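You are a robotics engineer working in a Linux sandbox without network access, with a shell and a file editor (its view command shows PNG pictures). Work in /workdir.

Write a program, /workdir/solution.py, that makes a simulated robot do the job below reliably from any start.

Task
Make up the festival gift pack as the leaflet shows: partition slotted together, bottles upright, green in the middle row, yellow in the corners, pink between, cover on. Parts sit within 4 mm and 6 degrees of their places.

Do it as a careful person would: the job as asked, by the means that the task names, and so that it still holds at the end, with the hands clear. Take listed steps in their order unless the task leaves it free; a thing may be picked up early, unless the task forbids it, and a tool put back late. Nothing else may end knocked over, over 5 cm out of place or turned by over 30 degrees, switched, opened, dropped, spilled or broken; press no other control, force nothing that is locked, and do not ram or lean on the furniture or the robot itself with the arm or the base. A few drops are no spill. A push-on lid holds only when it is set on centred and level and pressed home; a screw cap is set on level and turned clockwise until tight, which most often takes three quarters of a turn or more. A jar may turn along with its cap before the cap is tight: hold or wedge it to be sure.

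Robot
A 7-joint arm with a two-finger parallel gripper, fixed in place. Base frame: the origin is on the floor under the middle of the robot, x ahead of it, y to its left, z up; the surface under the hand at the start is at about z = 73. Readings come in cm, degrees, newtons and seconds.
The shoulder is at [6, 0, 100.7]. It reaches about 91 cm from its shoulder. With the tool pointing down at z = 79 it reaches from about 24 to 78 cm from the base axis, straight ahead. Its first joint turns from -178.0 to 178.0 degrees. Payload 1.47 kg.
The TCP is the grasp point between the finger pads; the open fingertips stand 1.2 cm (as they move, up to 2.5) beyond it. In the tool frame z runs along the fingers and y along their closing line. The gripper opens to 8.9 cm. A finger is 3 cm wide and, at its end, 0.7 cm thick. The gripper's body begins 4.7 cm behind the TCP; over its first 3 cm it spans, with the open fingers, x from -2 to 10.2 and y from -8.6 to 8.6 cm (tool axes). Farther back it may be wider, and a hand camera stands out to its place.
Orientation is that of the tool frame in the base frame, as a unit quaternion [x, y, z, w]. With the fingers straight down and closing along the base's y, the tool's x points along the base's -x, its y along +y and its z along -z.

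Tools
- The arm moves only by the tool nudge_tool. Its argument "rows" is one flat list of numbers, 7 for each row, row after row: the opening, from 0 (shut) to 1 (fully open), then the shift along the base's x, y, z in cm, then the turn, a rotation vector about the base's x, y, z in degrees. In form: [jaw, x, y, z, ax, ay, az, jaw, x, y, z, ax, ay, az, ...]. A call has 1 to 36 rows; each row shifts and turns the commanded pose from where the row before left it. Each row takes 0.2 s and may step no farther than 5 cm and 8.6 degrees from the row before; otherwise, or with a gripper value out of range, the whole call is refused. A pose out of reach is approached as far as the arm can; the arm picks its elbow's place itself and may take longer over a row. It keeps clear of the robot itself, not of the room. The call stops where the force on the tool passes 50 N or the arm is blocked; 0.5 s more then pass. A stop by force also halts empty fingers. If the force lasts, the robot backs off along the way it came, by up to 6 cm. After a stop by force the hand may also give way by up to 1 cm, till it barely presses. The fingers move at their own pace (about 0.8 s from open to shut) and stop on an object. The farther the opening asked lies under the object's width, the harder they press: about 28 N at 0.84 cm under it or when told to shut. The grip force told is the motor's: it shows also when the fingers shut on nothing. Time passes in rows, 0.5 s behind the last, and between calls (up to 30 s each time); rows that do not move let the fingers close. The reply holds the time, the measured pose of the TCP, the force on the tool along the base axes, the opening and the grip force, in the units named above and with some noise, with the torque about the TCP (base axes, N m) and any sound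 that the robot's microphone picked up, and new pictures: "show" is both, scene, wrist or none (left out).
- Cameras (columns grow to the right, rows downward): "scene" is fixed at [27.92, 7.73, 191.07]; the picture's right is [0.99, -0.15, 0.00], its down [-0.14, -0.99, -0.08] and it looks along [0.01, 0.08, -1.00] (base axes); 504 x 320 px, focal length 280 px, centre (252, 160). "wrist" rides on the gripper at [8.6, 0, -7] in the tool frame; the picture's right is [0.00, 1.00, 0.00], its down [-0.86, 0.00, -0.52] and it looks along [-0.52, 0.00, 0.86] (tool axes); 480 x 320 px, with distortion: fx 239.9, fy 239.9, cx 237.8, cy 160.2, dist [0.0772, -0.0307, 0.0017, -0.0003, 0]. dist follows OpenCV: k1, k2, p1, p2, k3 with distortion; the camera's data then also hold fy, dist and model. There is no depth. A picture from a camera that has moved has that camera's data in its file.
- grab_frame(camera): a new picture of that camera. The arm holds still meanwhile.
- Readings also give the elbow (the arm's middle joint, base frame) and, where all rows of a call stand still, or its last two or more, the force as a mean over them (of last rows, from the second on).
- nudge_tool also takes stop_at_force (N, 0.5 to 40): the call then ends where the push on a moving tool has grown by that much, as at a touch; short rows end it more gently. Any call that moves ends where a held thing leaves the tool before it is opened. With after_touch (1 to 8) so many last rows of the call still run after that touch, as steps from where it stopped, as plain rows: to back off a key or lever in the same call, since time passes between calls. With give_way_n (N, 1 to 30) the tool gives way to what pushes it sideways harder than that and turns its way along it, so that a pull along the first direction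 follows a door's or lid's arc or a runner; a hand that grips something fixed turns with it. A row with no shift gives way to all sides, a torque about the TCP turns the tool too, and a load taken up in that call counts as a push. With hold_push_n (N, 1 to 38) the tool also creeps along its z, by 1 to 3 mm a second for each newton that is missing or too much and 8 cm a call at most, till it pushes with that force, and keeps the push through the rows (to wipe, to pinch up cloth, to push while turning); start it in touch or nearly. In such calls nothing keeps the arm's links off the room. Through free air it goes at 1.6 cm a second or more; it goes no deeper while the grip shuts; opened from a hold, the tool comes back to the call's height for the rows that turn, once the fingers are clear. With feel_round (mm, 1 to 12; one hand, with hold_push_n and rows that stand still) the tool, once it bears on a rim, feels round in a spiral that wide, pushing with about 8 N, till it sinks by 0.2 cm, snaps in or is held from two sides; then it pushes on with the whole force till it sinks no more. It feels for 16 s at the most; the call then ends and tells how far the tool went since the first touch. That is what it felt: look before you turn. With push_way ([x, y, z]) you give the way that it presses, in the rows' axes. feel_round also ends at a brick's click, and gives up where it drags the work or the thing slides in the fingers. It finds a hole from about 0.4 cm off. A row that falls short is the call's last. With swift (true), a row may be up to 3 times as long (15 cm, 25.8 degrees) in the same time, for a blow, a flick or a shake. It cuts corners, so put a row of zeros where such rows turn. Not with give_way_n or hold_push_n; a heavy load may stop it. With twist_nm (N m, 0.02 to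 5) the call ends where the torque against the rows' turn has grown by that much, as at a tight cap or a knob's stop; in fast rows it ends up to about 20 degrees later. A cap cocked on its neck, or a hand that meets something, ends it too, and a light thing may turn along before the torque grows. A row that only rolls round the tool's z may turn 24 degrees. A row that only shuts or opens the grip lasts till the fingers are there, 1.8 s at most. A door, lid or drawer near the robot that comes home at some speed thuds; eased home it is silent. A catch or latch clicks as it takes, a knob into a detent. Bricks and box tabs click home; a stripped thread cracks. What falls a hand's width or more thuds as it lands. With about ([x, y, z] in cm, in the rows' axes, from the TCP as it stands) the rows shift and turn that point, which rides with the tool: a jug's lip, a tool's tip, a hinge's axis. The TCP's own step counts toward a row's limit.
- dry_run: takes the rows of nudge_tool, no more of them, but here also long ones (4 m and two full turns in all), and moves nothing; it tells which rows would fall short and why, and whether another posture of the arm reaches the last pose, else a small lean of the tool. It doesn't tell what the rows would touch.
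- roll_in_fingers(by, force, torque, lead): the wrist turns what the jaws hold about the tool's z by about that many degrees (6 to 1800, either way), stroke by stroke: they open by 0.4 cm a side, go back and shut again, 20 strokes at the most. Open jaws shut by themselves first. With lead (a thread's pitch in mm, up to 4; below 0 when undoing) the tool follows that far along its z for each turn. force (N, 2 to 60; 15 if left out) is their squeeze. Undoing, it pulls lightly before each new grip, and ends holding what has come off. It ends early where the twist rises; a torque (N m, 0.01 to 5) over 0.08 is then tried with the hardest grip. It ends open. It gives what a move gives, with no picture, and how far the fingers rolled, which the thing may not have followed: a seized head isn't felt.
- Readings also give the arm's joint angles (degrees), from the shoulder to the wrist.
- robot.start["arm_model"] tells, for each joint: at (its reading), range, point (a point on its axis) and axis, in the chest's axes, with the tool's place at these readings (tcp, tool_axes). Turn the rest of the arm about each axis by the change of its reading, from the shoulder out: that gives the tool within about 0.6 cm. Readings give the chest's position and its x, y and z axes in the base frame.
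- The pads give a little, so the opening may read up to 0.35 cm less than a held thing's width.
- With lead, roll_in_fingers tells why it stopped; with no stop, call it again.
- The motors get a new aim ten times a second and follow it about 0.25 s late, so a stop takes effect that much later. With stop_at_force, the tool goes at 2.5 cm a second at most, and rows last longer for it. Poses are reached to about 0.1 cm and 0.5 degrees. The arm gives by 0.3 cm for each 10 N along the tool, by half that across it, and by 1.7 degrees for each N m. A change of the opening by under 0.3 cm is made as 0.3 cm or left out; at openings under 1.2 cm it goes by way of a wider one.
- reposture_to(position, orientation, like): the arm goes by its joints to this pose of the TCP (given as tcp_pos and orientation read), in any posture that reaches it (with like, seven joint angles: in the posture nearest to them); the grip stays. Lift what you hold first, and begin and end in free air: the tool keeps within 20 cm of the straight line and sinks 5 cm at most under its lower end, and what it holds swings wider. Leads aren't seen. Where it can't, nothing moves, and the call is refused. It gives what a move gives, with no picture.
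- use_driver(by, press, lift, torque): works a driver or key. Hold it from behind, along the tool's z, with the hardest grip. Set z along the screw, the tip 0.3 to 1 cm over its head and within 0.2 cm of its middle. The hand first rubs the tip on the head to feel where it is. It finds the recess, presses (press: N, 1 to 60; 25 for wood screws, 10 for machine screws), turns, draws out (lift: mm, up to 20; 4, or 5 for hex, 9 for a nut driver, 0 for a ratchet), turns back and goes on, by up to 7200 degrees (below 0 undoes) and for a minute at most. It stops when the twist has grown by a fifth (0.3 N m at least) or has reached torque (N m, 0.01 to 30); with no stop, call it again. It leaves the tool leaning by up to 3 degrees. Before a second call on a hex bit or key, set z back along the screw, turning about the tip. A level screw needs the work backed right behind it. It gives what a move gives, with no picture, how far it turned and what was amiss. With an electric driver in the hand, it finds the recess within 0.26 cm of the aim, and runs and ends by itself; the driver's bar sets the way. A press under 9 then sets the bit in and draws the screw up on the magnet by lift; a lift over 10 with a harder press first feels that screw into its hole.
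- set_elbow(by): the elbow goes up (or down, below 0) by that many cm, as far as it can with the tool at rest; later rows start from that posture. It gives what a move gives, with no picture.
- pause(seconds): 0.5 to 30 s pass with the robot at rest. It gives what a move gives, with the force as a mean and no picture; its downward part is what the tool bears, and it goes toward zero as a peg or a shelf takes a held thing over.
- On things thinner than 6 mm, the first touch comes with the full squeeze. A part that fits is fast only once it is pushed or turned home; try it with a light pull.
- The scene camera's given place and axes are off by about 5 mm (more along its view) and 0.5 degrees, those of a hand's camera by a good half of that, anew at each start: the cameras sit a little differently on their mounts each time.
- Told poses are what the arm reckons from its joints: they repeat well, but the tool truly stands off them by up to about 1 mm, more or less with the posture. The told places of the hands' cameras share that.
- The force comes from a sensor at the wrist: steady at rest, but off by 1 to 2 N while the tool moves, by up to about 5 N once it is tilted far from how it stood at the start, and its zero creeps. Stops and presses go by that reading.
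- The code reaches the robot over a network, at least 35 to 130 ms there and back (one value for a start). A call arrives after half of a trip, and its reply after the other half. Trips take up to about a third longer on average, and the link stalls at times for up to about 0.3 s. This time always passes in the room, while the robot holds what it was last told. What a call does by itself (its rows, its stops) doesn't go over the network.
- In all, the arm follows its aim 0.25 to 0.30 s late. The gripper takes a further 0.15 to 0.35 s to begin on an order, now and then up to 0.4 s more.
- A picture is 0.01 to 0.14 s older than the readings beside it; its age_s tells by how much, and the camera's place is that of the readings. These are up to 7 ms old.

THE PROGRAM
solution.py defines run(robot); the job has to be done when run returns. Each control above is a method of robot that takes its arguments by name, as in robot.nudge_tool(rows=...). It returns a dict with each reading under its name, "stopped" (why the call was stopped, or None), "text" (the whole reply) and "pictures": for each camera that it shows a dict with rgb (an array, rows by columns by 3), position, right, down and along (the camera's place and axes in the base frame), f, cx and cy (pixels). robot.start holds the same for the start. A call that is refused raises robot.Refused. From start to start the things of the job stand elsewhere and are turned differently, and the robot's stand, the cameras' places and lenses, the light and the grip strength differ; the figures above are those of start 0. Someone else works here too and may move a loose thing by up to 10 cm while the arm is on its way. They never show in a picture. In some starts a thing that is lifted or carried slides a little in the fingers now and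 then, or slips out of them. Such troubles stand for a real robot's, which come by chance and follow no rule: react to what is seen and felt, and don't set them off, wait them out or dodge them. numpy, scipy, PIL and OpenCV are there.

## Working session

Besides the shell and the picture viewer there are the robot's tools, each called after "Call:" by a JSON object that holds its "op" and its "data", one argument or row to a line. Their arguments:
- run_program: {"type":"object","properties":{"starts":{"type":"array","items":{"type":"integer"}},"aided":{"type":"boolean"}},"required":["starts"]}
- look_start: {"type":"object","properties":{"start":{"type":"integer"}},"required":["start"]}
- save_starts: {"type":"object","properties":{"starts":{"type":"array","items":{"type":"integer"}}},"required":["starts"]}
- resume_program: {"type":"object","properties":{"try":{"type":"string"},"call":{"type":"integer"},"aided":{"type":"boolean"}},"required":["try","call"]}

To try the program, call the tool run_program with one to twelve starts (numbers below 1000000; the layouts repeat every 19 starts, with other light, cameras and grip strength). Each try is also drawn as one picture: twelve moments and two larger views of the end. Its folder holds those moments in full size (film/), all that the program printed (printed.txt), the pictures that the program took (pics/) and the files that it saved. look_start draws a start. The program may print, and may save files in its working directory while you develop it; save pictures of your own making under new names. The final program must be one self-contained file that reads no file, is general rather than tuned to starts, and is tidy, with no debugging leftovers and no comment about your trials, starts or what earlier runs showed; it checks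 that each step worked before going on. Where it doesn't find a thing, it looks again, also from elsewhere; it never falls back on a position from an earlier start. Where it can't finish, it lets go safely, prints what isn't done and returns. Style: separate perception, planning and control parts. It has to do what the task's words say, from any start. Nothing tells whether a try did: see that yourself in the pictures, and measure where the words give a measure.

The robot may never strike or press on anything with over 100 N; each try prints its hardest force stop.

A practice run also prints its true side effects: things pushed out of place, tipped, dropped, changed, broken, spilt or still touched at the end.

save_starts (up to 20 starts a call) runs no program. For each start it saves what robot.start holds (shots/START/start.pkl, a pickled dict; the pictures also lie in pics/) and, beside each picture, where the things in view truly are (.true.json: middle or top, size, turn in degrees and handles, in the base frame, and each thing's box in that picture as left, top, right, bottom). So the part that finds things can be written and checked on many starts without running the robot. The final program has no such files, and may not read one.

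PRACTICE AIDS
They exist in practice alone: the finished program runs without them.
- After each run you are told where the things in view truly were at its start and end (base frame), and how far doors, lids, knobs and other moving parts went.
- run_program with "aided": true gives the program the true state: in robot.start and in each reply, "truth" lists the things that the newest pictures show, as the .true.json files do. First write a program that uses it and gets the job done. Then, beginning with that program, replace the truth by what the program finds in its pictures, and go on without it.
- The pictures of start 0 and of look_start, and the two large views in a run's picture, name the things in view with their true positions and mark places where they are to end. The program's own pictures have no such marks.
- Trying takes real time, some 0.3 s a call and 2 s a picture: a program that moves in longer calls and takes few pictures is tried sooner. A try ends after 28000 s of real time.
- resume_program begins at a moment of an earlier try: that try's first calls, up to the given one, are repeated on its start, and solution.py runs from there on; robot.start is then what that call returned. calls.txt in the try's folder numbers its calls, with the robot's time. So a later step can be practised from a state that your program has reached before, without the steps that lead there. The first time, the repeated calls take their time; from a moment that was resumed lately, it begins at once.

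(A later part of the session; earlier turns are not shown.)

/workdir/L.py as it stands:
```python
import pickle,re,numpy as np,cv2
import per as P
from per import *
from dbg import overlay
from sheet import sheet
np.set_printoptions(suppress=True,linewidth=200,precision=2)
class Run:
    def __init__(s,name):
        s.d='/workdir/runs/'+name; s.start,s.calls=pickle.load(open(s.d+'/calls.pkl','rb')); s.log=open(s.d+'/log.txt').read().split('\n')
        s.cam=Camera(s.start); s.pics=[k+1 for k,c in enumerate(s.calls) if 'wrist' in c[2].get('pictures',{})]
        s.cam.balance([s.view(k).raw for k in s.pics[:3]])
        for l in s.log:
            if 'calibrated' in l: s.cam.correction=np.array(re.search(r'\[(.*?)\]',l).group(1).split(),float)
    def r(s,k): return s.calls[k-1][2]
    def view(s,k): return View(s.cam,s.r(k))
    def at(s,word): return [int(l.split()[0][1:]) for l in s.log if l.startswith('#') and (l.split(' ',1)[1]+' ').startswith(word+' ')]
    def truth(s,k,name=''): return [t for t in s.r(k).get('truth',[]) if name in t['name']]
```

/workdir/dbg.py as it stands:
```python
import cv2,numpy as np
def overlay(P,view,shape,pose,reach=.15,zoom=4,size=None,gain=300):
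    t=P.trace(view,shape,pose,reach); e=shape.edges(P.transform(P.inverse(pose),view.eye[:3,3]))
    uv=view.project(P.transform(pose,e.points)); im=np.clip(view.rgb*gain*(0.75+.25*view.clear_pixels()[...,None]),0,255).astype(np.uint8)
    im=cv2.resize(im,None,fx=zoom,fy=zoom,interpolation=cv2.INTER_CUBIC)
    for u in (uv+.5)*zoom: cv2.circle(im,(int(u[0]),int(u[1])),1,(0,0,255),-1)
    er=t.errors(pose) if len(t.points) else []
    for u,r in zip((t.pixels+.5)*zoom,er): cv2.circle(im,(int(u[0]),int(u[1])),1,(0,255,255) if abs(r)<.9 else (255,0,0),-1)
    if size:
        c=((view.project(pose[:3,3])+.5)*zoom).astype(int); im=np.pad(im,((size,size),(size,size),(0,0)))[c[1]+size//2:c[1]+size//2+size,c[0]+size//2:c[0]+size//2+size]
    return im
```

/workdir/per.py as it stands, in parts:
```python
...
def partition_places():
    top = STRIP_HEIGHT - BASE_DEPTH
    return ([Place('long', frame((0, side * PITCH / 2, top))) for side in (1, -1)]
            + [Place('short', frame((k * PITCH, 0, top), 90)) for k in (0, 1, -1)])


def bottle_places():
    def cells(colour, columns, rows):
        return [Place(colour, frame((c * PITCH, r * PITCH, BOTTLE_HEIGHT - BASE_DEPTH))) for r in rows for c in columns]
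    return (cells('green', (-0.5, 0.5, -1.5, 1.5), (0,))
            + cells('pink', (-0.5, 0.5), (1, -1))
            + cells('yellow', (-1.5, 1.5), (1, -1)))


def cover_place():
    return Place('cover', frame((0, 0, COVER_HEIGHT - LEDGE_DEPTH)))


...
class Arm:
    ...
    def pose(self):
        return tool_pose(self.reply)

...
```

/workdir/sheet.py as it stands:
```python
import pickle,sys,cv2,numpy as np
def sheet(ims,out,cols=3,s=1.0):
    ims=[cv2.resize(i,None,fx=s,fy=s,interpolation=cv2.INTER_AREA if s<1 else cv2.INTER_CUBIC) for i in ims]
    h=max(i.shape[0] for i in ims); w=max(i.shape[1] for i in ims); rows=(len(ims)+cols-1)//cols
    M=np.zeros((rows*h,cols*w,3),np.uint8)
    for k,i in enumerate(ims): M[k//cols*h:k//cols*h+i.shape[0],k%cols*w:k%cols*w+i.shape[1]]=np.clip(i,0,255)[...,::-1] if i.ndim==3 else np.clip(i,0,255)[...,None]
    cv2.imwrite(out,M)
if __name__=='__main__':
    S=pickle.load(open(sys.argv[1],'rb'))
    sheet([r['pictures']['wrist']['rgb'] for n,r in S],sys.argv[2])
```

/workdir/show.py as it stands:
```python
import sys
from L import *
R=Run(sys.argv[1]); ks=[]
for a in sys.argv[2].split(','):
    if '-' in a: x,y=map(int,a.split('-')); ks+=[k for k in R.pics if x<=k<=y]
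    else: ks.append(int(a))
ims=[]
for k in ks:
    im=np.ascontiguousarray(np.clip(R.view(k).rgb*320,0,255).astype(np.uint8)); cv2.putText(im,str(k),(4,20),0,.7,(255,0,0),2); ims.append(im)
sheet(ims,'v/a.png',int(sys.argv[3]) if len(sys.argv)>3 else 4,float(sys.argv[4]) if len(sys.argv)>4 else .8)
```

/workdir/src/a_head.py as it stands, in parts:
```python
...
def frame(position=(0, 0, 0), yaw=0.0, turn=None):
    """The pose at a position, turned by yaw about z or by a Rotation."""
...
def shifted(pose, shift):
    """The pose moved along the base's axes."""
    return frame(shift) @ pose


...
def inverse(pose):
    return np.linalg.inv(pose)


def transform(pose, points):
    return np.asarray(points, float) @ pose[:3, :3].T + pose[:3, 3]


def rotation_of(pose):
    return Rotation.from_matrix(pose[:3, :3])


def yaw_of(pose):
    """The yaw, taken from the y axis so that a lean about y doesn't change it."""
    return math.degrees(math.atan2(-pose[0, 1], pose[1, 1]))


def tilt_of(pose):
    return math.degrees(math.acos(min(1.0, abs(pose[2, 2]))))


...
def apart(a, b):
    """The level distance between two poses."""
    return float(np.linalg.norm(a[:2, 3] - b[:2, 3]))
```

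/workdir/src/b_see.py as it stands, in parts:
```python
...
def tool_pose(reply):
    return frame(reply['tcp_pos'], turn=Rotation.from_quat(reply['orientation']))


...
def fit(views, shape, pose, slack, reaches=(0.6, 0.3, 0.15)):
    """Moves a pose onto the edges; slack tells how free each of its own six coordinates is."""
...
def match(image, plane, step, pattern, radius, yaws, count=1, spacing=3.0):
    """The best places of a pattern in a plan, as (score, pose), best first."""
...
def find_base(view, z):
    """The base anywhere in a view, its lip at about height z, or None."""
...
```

```bash
cd /workdir && sed -n 1,32p runs/013_start3/log.txt | cut -c1-230; sed -n 17,30p runs/013_start2/log.txt | cut -c1-230
```

```text
#14 calibrated [ 0.24 -0.34 -0.32 -0.13  0.31  0.31] [[32.88 51.44 79.22] yaw -72.8 tilt 0.0 sup 0.96 n 1656 sd [0.   0.   0.01 0.   0.   0.02]]
#16 strips ((long [ 6.62 70.01 80.02] -38.48) (short [ 5.16 68.23 80.02] -38.48) (short [ 3.7  66.45 80.02] -38.48) (short [ 2.23 64.67 80.02] -39.98) (long [ 8.09 71.78 80.02] -38.48))
#17 strip [[ 6.63 70.02 80.02] yaw -38.6 tilt 0.0 sup 0.91 n 98 sd [0.02 0.01 0.   0.   0.   0.05]]
#18 strip hover 16 [[ 6.64 70.03 80.02] yaw -38.6 tilt 0.0 sup 0.74 n 68 sd [0. 0. 0. 0. 0. 0.]]
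#20 gripped 0.29
#21 held long [0.45 0.04 0.9 ]
#23 base [[32.9  51.44 79.22] yaw -72.8 tilt 0.0 sup 0.97 n 217 sd [0.01 0.01 0.   0.   0.   0.06]]
#24 over [ 1.65 -0.01 -5.77]
#25 down True [ 0.08 -0.04  0.  ]
#31 strips ((short [ 3.78 66.39 80.02] -38.48) (short [ 5.22 68.31 80.02] -38.48) (short [ 2.23 64.67 80.02] -38.48) (long [ 8.01 71.84 80.02] -38.48))
#32 strip [[ 8.05 71.81 80.02] yaw -38.6 tilt 0.0 sup 0.86 n 93 sd [0.02 0.01 0.   0.   0.   0.05]]
#33 strip hover 24 [[ 8.07 71.84 80.02] yaw -38.6 tilt 0.0 sup 0.91 n 94 sd [0.   0.01 0.   0.   0.   0.  ]]
#34 touched
#37 strips ((short [ 5.16 68.23 80.02] -38.48) (short [ 3.78 66.39 80.02] -38.48) (long [ 8.01 71.84 80.02] -38.48) (short [ 2.23 64.67 80.02] -39.98))
#38 strip [[ 8.06 71.82 80.02] yaw -38.6 tilt 0.0 sup 0.90 n 97 sd [0.02 0.01 0.   0.   0.   0.05]]
#39 strip hover 24 [[ 8.07 71.84 80.02] yaw -38.6 tilt 0.0 sup 0.91 n 94 sd [0. 0. 0. 0. 0. 0.]]
#40 touched
#43 strips ((long [ 8.09 71.78 80.02] -38.48) (short [ 5.16 68.23 80.02] -38.48) (short [ 3.78 66.39 80.02] -38.48) (short [ 2.31 64.61 80.02] -39.98))
#44 strip [[ 8.06 71.82 80.02] yaw -38.6 tilt 0.0 sup 0.92 n 99 sd [0.02 0.01 0.   0.   0.   0.04]]
#45 strip hover 24 [[ 8.06 71.82 80.02] yaw -38.6 tilt 0.0 sup 0.87 n 88 sd [0.   0.01 0.   0.   0.   0.  ]]
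#47 gripped 0.32
#48 held long [ 0.53 -0.01  1.34]
#50 base [[32.86 51.39 79.22] yaw -72.6 tilt 0.0 sup 0.97 n 208 sd [0.01 0.01 0.   0.   0.   0.07]]
#51 over [ 2.45 -0.04 -5.44]
#52 down True [ 0.07  0.03 -0.01]
#58 strips ((short [ 3.7  66.45 80.02] -38.48) (short [ 2.23 64.67 80.02] -39.98) (short [ 5.16 68.23 80.02] -38.48))
#59 strip [[ 2.21 64.77 80.02] yaw -38.6 tilt 0.0 sup 0.96 n 75 sd [0.02 0.01 0.   0.   0.   0.07]]
#60 strip hover 0 [[ 2.21 64.77 80.02] yaw -38.6 tilt 0.0 sup 0.79 n 62 sd [0. 0. 0. 0. 0. 0.]]
#62 gripped 0.29
#63 held short [-0.05  0.08  0.81]
#65 base [[32.92 51.42 79.22] yaw -72.8 tilt 0.0 sup 0.96 n 243 sd [0.01 0.01 0.   0.   0.   0.05]]
#66 over [ 0.01  0.05 -6.72]
#44 down True [-0.01  0.   -0.01]
#50 strips ((short [38.03 31.89 79.83] -89.01) (short [35.73 31.85 79.83] -89.01) (short [33.33 31.91 79.83] -89.01))
#51 strip [[33.44 31.82 79.83] yaw -89.5 tilt 0.0 sup 0.96 n 75 sd [0.03 0.01 0.   0.   0.   0.09]]
#52 strip hover 0 [[33.42 31.82 79.83] yaw -89.5 tilt 0.0 sup 0.81 n 63 sd [0. 0. 0. 0. 0. 0.]]
#53 touched
#56 strips ((short [38.03 31.89 79.83] -89.01) (short [35.73 31.85 79.83] -89.01) (short [33.33 31.91 79.83] -89.01))
#57 strip [[33.42 31.81 79.83] yaw -89.4 tilt 0.0 sup 0.96 n 75 sd [0.03 0.01 0.   0.   0.   0.09]]
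#58 strip hover 0 [[33.42 31.81 79.83] yaw -89.4 tilt 0.0 sup 0.82 n 64 sd [0. 0. 0. 0. 0. 0.]]
#59 touched
#62 strips ((short [38.03 31.89 79.83] -89.01) (short [35.73 31.85 79.83] -89.01) (short [33.33 31.91 79.83] -89.01))
#63 strip [[33.44 31.82 79.83] yaw -89.5 tilt 0.0 sup 0.96 n 75 sd [0.03 0.01 0.   0.   0.   0.08]]
#64 strip hover 0 [[33.42 31.82 79.83] yaw -89.5 tilt 0.0 sup 0.81 n 63 sd [0. 0. 0. 0. 0. 0.]]
#66 gripped 0.27
#67 held short [ 0.03 -0.    0.79]
```

```bash
cd /workdir && cat > t21.py <<'E'
from L import *
for name,ks in (('013_start2',list(range(51,55))+list(range(58,60))+[64,65,66]),('013_start3',[32,33,34,39,40,45,46,47]),('010_start1',[33,34,35])):
    R=Run(name); print(name)
    for k in ks:
        r=R.r(k); T=tool_pose(r); print(k,R.calls[k-1][0],r['tcp_pos'],f'yaw {yaw_of(T):.1f} tilt {tilt_of(T):.1f}',r['wrist_force'],r['torque'],r['finger_gap'],r['joint angles'],(r['stopped'] or '')[:90])
R=Run('013_start3'); print(R.truth(33,'cover'),R.truth(45,'cover'),R.truth(33,'long'))
R=Run('013_start2'); print(R.truth(52,'short'))
E
python t21.py; python show.py 013_start2 52,58,64,66 4 .9; cp v/a.png v/b.png;  python show.py 013_start3 33,39,45,47 4 .9; python -c "
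import cv2,numpy as np
cv2.imwrite('v/a.png',np.vstack([cv2.imread('v/b.png'),cv2.imread('v/a.png')]))"
```

```text
013_start2
51 nudge_tool [33.36, 28.57, 90.5] yaw -89.1 tilt 28.8 [0.2, -0.1, 0.1] [0.03, 0.06, 0.03] 8.88 [36.3, -18.5, 2.2, 152.6, 43.3, 35.3, -86.1] 
52 nudge_tool [33.42, 31.78, 83.82] yaw -89.4 tilt 0.3 [0.0, -0.4, -0.1] [0.07, 0.0, 0.0] 1.44 [31.7, 2.3, 17.5, 138.0, -1.1, 39.6, -40.5] 
53 nudge_tool [33.45, 31.81, 81.51] yaw -89.4 tilt 0.4 [0.5, 0.3, 0.1] [-0.01, 0.06, 0.0] 1.44 [31.7, 5.6, 17.4, 138.8, -3.0, 35.6, -39.1] stopped in row 8: the force on the tool changed by as much as was asked; the commanded pos
54 nudge_tool [33.48, 31.8, 93.53] yaw -89.4 tilt 0.1 [-0.1, 0.1, -0.7] [-0.02, -0.01, -0.01] 1.44 [31.2, -7.6, 17.5, 130.3, 2.6, 56.9, -43.5] 
58 nudge_tool [33.45, 31.8, 83.81] yaw -89.4 tilt 0.2 [0.3, -0.1, 0.2] [0.02, 0.04, 0.0] 1.44 [30.4, 2.4, 18.8, 137.9, -1.2, 39.6, -40.5] 
59 nudge_tool [33.44, 31.87, 81.48] yaw -89.4 tilt 0.2 [0.4, 0.1, 0.2] [0.0, 0.04, 0.01] 1.44 [30.5, 5.7, 18.6, 138.7, -3.2, 35.6, -39.0] stopped in row 8: the force on the tool changed by as much as was asked; the commanded pos
64 nudge_tool [33.45, 31.79, 83.75] yaw -89.5 tilt 0.1 [0.2, -0.2, 0.0] [0.04, 0.01, 0.0] 1.41 [29.3, 2.6, 19.9, 137.7, -1.6, 39.8, -40.1] 
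65 nudge_tool [33.42, 31.78, 80.59] yaw -89.5 tilt 0.1 [0.4, -0.1, 0.2] [0.03, 0.05, 0.0] 1.41 [29.6, 7.2, 19.5, 138.9, -4.4, 34.4, -37.9] 
66 nudge_tool [33.42, 31.79, 80.62] yaw -89.5 tilt 0.1 [0.3, -0.2, 0.1] [0.06, 0.07, 0.0] 0.27 [29.6, 7.1, 19.5, 138.9, -4.4, 34.4, -38.0] 
013_start3
32 nudge_tool [10.77, 69.3, 90.4] yaw -38.1 tilt 29.0 [0.0, 0.0, 0.2] [-0.04, -0.06, -0.06] 8.89 [76.6, 38.6, 3.9, 79.2, 29.7, 52.2, -78.9] 
33 nudge_tool [8.67, 70.98, 86.79] yaw -38.5 tilt 23.9 [0.1, 0.0, 0.3] [-0.04, -0.03, -0.04] 1.37 [82.8, 44.8, -0.2, 73.3, 26.3, 51.8, -73.6] 
34 nudge_tool [8.65, 70.99, 81.45] yaw -38.5 tilt 23.9 [-0.3, -0.8, 0.2] [0.01, -0.03, -0.06] 1.37 [82.0, 49.1, 1.5, 74.9, 26.8, 46.1, -75.9] stopped in row 15: the force on the tool changed by as much as was asked; the commanded po
39 nudge_tool [8.7, 70.98, 86.77] yaw -38.6 tilt 23.9 [-0.1, 0.1, 0.2] [-0.05, -0.06, -0.05] 1.4 [81.6, 44.9, 1.6, 73.2, 24.7, 51.7, -72.6] 
40 nudge_tool [8.67, 71.03, 81.46] yaw -38.6 tilt 23.8 [-0.2, -0.6, 0.6] [-0.04, -0.03, -0.05] 1.37 [80.9, 49.3, 3.1, 74.6, 25.1, 46.1, -74.8] stopped in row 15: the force on the tool changed by as much as was asked; the commanded po
45 nudge_tool [8.64, 70.95, 86.76] yaw -38.5 tilt 23.9 [0.1, 0.2, -0.2] [-0.03, -0.01, -0.03] 1.37 [80.9, 44.8, 2.5, 73.6, 24.0, 51.2, -72.5] 
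46 nudge_tool [8.67, 71.02, 81.38] yaw -38.5 tilt 24.0 [-0.1, -1.9, 3.7] [0.05, -0.11, -0.09] 1.33 [81.6, 49.0, 2.1, 75.2, 26.4, 45.5, -75.8] 
47 nudge_tool [8.87, 71.19, 81.03] yaw -38.6 tilt 24.1 [-0.1, -0.2, 0.3] [0.0, -0.07, -0.05] 0.32 [81.3, 50.1, 2.2, 73.7, 26.5, 46.5, -75.7] 
010_start1
33 nudge_tool [6.65, 70.56, 86.63] yaw -43.4 tilt 16.0 [0.1, 0.1, 0.1] [-0.03, 0.01, 0.01] 1.36 [88.2, 45.4, -3.0, 70.9, 17.8, 54.5, -59.6] 
34 nudge_tool [6.58, 70.56, 81.13] yaw -43.9 tilt 16.0 [-0.4, -0.4, 0.5] [-0.03, -0.01, 0.0] 1.36 [87.7, 49.4, -1.8, 73.3, 18.1, 48.2, -60.5] stopped in row 15: the force on the tool changed by as much as was asked; the commanded po
35 nudge_tool [6.61, 70.58, 93.22] yaw -43.9 tilt 16.0 [0.1, 0.0, 0.0] [-0.01, 0.01, 0.0] 1.36 [86.8, 42.3, -1.4, 65.4, 14.9, 62.6, -56.0] 
[{'name': 'gift pack cover', 'centre': [14.8, 80.3, 79.5], 'size': [22.9, 17.6, 11.5], 'yaw': -39.0, 'tilt': 0, 'foot_top_z': [73.8, 85.3]}] [{'name': 'gift pack cover', 'centre': [14.8, 80.4, 79.5], 'size': [22.9, 17.6, 11.5], 'yaw': -39.0, 'tilt': 0, 'foot_top_z': [73.8, 85.3]}] [{'name': 'long partition strip', 'centre': [35.4, 52.2, 76.8], 'size': [20.7, 0.3, 6.0], 'yaw': -73.0, 'tilt': 0, 'foot_top_z': [73.8, 79.8]}, {'name': 'long partition strip', 'centre': [8.0, 71.9, 76.8], 'size': [20.7, 0.3, 6.0], 'yaw': -39.0, 'tilt': 0, 'foot_top_z': [73.8, 79.8]}]
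[{'name': 'short partition strip', 'centre': [33.4, 31.9, 76.8], 'size': [15.4, 0.3, 6.0], 'yaw': -89.0, 'tilt': 0, 'foot_top_z': [73.8, 79.8]}, {'name': 'short partition strip', 'centre': [35.7, 31.9, 76.8], 'size': [15.4, 0.3, 6.0], 'yaw': -89.0, 'tilt': 0, 'foot_top_z': [73.8, 79.8]}, {'name': 'short partition strip', 'centre': [38.0, 31.9, 76.8], 'size': [15.4, 0.3, 6.0], 'yaw': -89.0, 'tilt': 0, 'foot_top_z': [73.8, 79.8]}]
```

View /workdir/v/a.png

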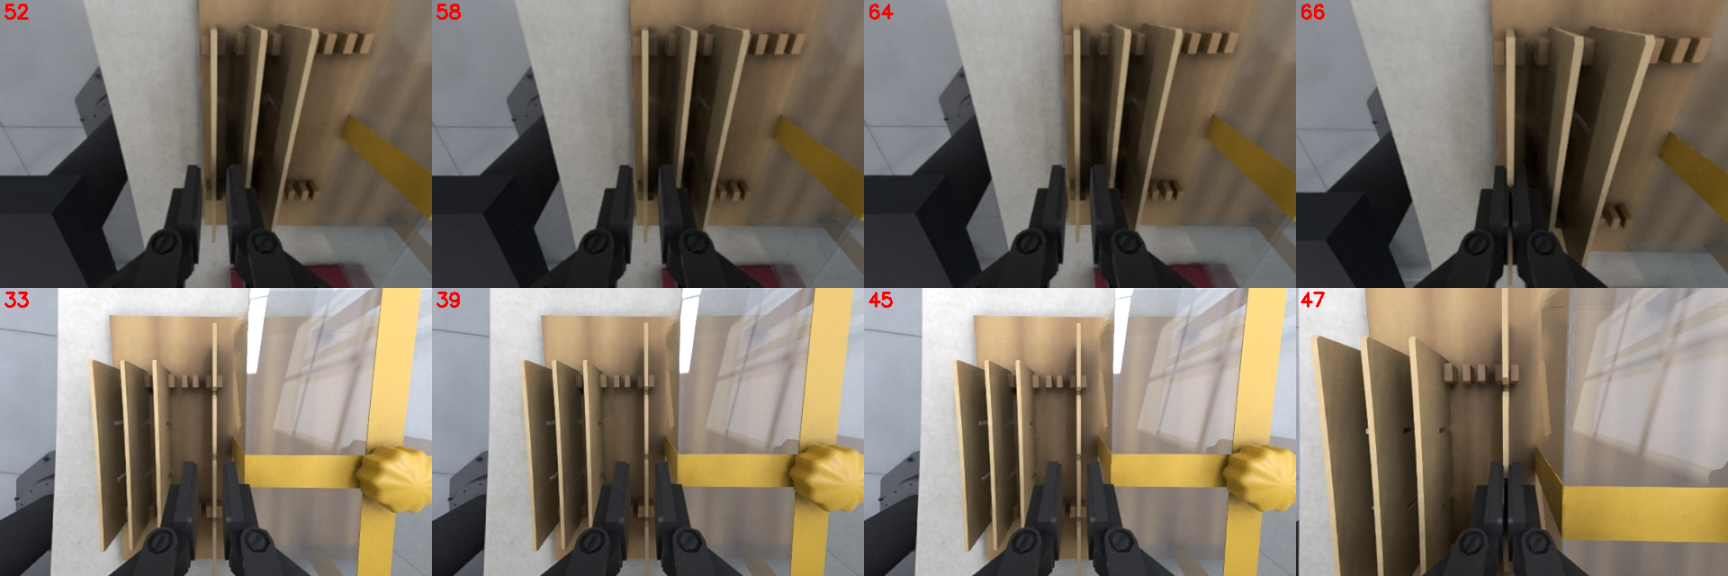

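```bash
cd /workdir && cat > moved.py <<'E'
"""dev: things that jumped while the hand was away"""
import sys,glob,os,pickle,numpy as np
def main(d):
    start,calls=pickle.load(open(d+'/calls.pkl','rb'))
    known=[[t['name'],np.array(t['centre'])] for t in start.get('truth',[])]; out=[]
    first=len(known)
    for k,(n,a,r) in enumerate(calls,1):
        tcp=np.array(r['tcp_pos']); grip=r['gripper_force']>10
        base=[c for nm,c in known if 'base' in nm]
        for t in r.get('truth',[]):
            c=np.array(t['centre']); same=[e for e in known if e[0]==t['name']]
            if grip and np.hypot(*(c-tcp)[:2])<6: continue
            dist=min([np.linalg.norm(e[1]-c) for e in same] or [99])
            if dist>0.7:
                inbox=base and np.hypot(*(c-base[0])[:2])<11 and 'base' not in t['name']
                if 'base' in t['name'] or 'cover' in t['name'] and same: same[0][1]=c
                else: known.append([t['name'],c])
                if not inbox: out.append(f"#{k} {t['name'][:14]} {c} tilt {t['tilt']} d={dist:.1f}")
    print(os.path.basename(d),out)
for d in sorted(glob.glob(f'/workdir/runs/{sys.argv[1]}_*')):
    if os.path.exists(d+'/calls.pkl'): main(d)
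E
for r in 008 010 013; do python moved.py $r; done; python - <<'E'
import pickle
s,c=pickle.load(open('/workdir/runs/013_start5/calls.pkl','rb'))
print(c[141][2]['text']); print(c[141][2].keys())
s,c=pickle.load(open('/workdir/runs/013_start2/calls.pkl','rb'))
print(c[52][2]['text'])
E
```

```text
008_start0 ['#7 rose sherbet b [63.6  6.6 80. ] tilt 0 d=6.2']
008_start1 []
010_start0 ['#7 rose sherbet b [63.6  6.6 80. ] tilt 0 d=6.2']
010_start1 []
013_start0 ['#7 rose sherbet b [63.6  6.6 80. ] tilt 0 d=6.2']
013_start2 ['#7 rose sherbet b [ 50.4 -39.8  80. ] tilt 0 d=7.5']
013_start3 []
013_start4 ['#7 rose sherbet b [69.   7.6 80. ] tilt 0 d=7.5']
013_start5 []
013_start6 []
time_s: 326.2
tcp_pos: [61.6, 38.81, 94.87]
orientation: [0.949, 0.298, 0.1, -0.032]
wrist_force: [-0.2, 0.2, -0.1]
torque: [-0.04, -0.03, -0.01]
finger_gap: 0.0
gripper_force: 20.5
joint angles: [34.0, 33.2, 1.3, 77.6, -0.8, 57.1, 0.5]
elbow: [22.9, 11.51, 122.3]
joints allow a turn about the tool's z of: [190.0, -190.0]
chest position: [0.0, 0.0, 100.7]
chest axes: [[1.0, 0.0, 0.0], [0.0, 1.0, 0.0], [0.0, 0.0, 1.0]]
stopped in row 6: the held thing left the tool; the commanded pose is now the measured one
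dict_keys(['stopped', 'text', 'time_s', 'tcp_pos', 'orientation', 'wrist_force', 'torque', 'finger_gap', 'gripper_force', 'joint angles', 'elbow', "joints allow a turn about the tool's z of", 'chest position', 'chest axes', 'stopped in row 6', 'truth', 'pictures'])
time_s: 148.8
tcp_pos: [33.45, 31.81, 81.51]
orientation: [0.703, 0.711, 0.003, 0.001]
wrist_force: [0.5, 0.3, 0.1]
torque: [-0.01, 0.06, 0.0]
finger_gap: 1.44
gripper_force: 0.0
joint angles: [31.7, 5.6, 17.4, 138.8, -3.0, 35.6, -39.1]
elbow: [11.9, 5.51, 129.4]
joints allow a turn about the tool's z of: [210.0, -140.0]
chest position: [-0.01, 0.01, 100.68]
chest axes: [[1.0, 0.0, 0.0], [0.0, 1.0, 0.0], [0.0, 0.0, 1.0]]
stopped in row 8: the force on the tool changed by as much as was asked; the commanded pose now lies on the row's line, as far along as the tool got
```

```bash
cd /workdir && cat > t22.py <<'E'
from L import *
def parse(l):
    m=re.search(r'\[\[(.*?)\] yaw (\S+)',l); return frame(np.array(m.group(1).split(),float),float(m.group(2)))
places=partition_places()+bottle_places()+[cover_place()]
for s in (4,2,3,0):
    R=Run(f'013_start{s}'); L=[l for l in R.log if re.match(r'#\d+ base \[',l)]; O=R.at('over'); out=[]; out2=[]
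    H=[np.array(re.search(r'\[(.*?)\]',l).group(1).split(),float) for l in R.log if ' held ' in l and l.startswith('#')]
    for i,(l,k) in enumerate(zip(L,O)):
        b=parse(l); v=R.view(k); v.blockers=[b@p.pose for p in places[5:i]]
        if 5<=i<17: v.blockers.append(frame(transform(v.tool,H[i])))
        f=fit([v],BaseShape,b,(.5,.5,0,0,0,2),(.3,.15))
        g=fit([v],BaseShape,shifted(b,(2,1.5,0)),(.5,.5,0,0,0,2),(.3,.15))
        out.append(f"{f.support:.2f}/{f.matches}/{apart(f.pose,b):.2f}|{g.support:.2f}")
        v=R.view(int(l.split()[0][1:])); fb=find_base(v,b[2,3]); out2.append(f"{fb.support:.2f}/{apart(fb.pose,b):.2f}" if fb else '-')
    print(s,' '.join(out)); print('   find',' '.join(out2))
R=Run('013_start4')
for k in (277,278,279,280,281,291):
    if k not in R.pics: continue
    v=R.view(k); held=inverse(tool_pose(R.r(277)))@frame((18.4,64.3,82.97),-47.3)
    f=fit([v],CoverShape,v.tool@held,(.3,.3,1,2,2,3),(.5,.3,.15)); d=inverse(v.tool@held)@f.pose
    print(k,f.support,f.matches,d[:3,3],rotation_of(d).as_rotvec(degrees=True),f.doubt,R.truth(k,'cover')[0]['centre'],f.pose[:3,3])
E
python t22.py; python show.py 013_start4 274-300 4 .9
```

```text
4 0.86/139/0.08|0.70 0.73/120/0.11|0.65 0.98/219/0.01|0.52 0.91/177/0.05|0.52 0.77/155/0.06|0.60 0.89/128/0.08|0.74 0.85/149/0.03|0.58 0.88/107/0.07|0.61 0.91/152/0.01|0.50 0.96/134/0.05|0.83 0.94/147/0.06|0.61 0.90/60/0.03|0.63 0.92/76/0.06|0.63 0.99/71/0.01|0.80 0.90/127/0.03|0.52 0.91/20/0.06|0.87 0.83/48/0.04|0.16 0.51/41/0.03|0.43
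   find 0.99/0.01 0.99/0.00 0.90/0.00 0.91/0.01 0.89/0.01 0.80/0.01 0.80/0.01 0.77/0.01 0.80/0.01 0.75/0.01 0.77/0.00 0.73/0.01 0.63/0.00 0.63/0.01 - - - -
2 0.98/158/0.07|0.01 0.95/154/0.03|0.03 0.98/218/0.03|0.01 0.95/184/0.10|0.00 0.85/168/0.07|0.00 0.93/191/0.05|0.00 0.95/191/0.05|0.01 0.95/182/0.03|0.01 0.90/161/0.06|0.00 0.93/125/0.03|0.01 0.98/123/0.05|0.00 0.81/72/0.06|0.01 0.94/65/0.08|0.00 0.99/107/0.02|0.00 0.97/101/0.04|0.01 0.98/41/0.01|0.00
   find 0.97/0.01 0.95/0.01 0.92/0.01 0.91/0.01 0.89/0.02 0.78/0.02 0.78/0.01 0.79/0.01 0.72/0.01 0.63/0.01 0.65/0.02 0.65/0.02 0.65/0.02 0.63/0.01 - -
3 0.97/194/0.04|0.02 0.91/174/0.04|0.03 0.99/222/0.06|0.05 0.84/164/0.04|0.05 0.87/187/0.05|0.01 0.99/178/0.05|0.00 0.99/161/0.07|0.00 1.00/164/0.06|0.00 0.92/118/0.05|0.02 0.98/158/0.01|0.01 0.97/139/0.03|0.00 0.95/93/0.05|0.00
   find 0.98/0.00 0.97/0.01 0.97/0.01 0.95/0.01 0.91/0.01 0.74/0.00 0.76/0.01 0.79/0.01 0.76/0.01 0.71/0.01 0.71/0.00 0.74/0.01
0 1.00/159/0.07|0.01 0.94/150/0.02|0.01 1.00/223/0.07|0.00 0.97/183/0.06|0.01 0.95/190/0.06|0.01 0.88/155/0.01|0.01 0.87/122/0.04|0.00 0.83/133/0.02|0.01 0.97/113/0.01|0.00 0.98/183/0.00|0.01 0.96/129/0.01|0.00 0.88/97/0.01|0.00
   find 0.97/0.01 0.98/0.01 0.97/0.01 0.95/0.01 0.93/0.01 0.71/0.00 0.71/0.01 0.73/0.01 0.72/0.01 0.70/0.01 0.67/0.00 -
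277 0.9736842105263158 74 [0.03 0.07 0.03] [-0.46 -0.01 -0.14] [0.02 0.01 0.02 0.16 0.19 0.1 ] [18.5, 64.2, 79.5] [18.47 64.33 83.  ]
278 0.974025974025974 75 [0.02 0.06 0.02] [-0.37  0.01 -0.13] [0.02 0.01 0.02 0.16 0.18 0.1 ] [18.5, 64.2, 83.5] [18.41 64.36 86.94]
279 0.948051948051948 73 [0.02 0.07 0.03] [-0.45  0.04 -0.17] [0.02 0.01 0.02 0.18 0.2  0.11] [16.7, 54.9, 94.1] [16.64 54.99 97.5 ]
280 0.926829268292683 76 [ 0.04  0.06 -0.67] [-0.44  0.03 -0.11] [0.01 0.01 0.02 0.15 0.19 0.09] [32.5, 39.0, 93.4] [32.67 39.05 96.75]
281 0.9390243902439024 77 [ 0.04  0.06 -0.67] [-0.41  0.01 -0.09] [0.01 0.01 0.02 0.15 0.19 0.09] [30.3, 38.7, 92.0] [30.36 38.75 95.37]
291 0.975609756097561 80 [ 0.03  0.07 -0.64] [-0.29  0.01 -0.22] [0.01 0.01 0.02 0.15 0.19 0.09] [30.2, 38.7, 83.7] [30.34 38.74 87.21]
```

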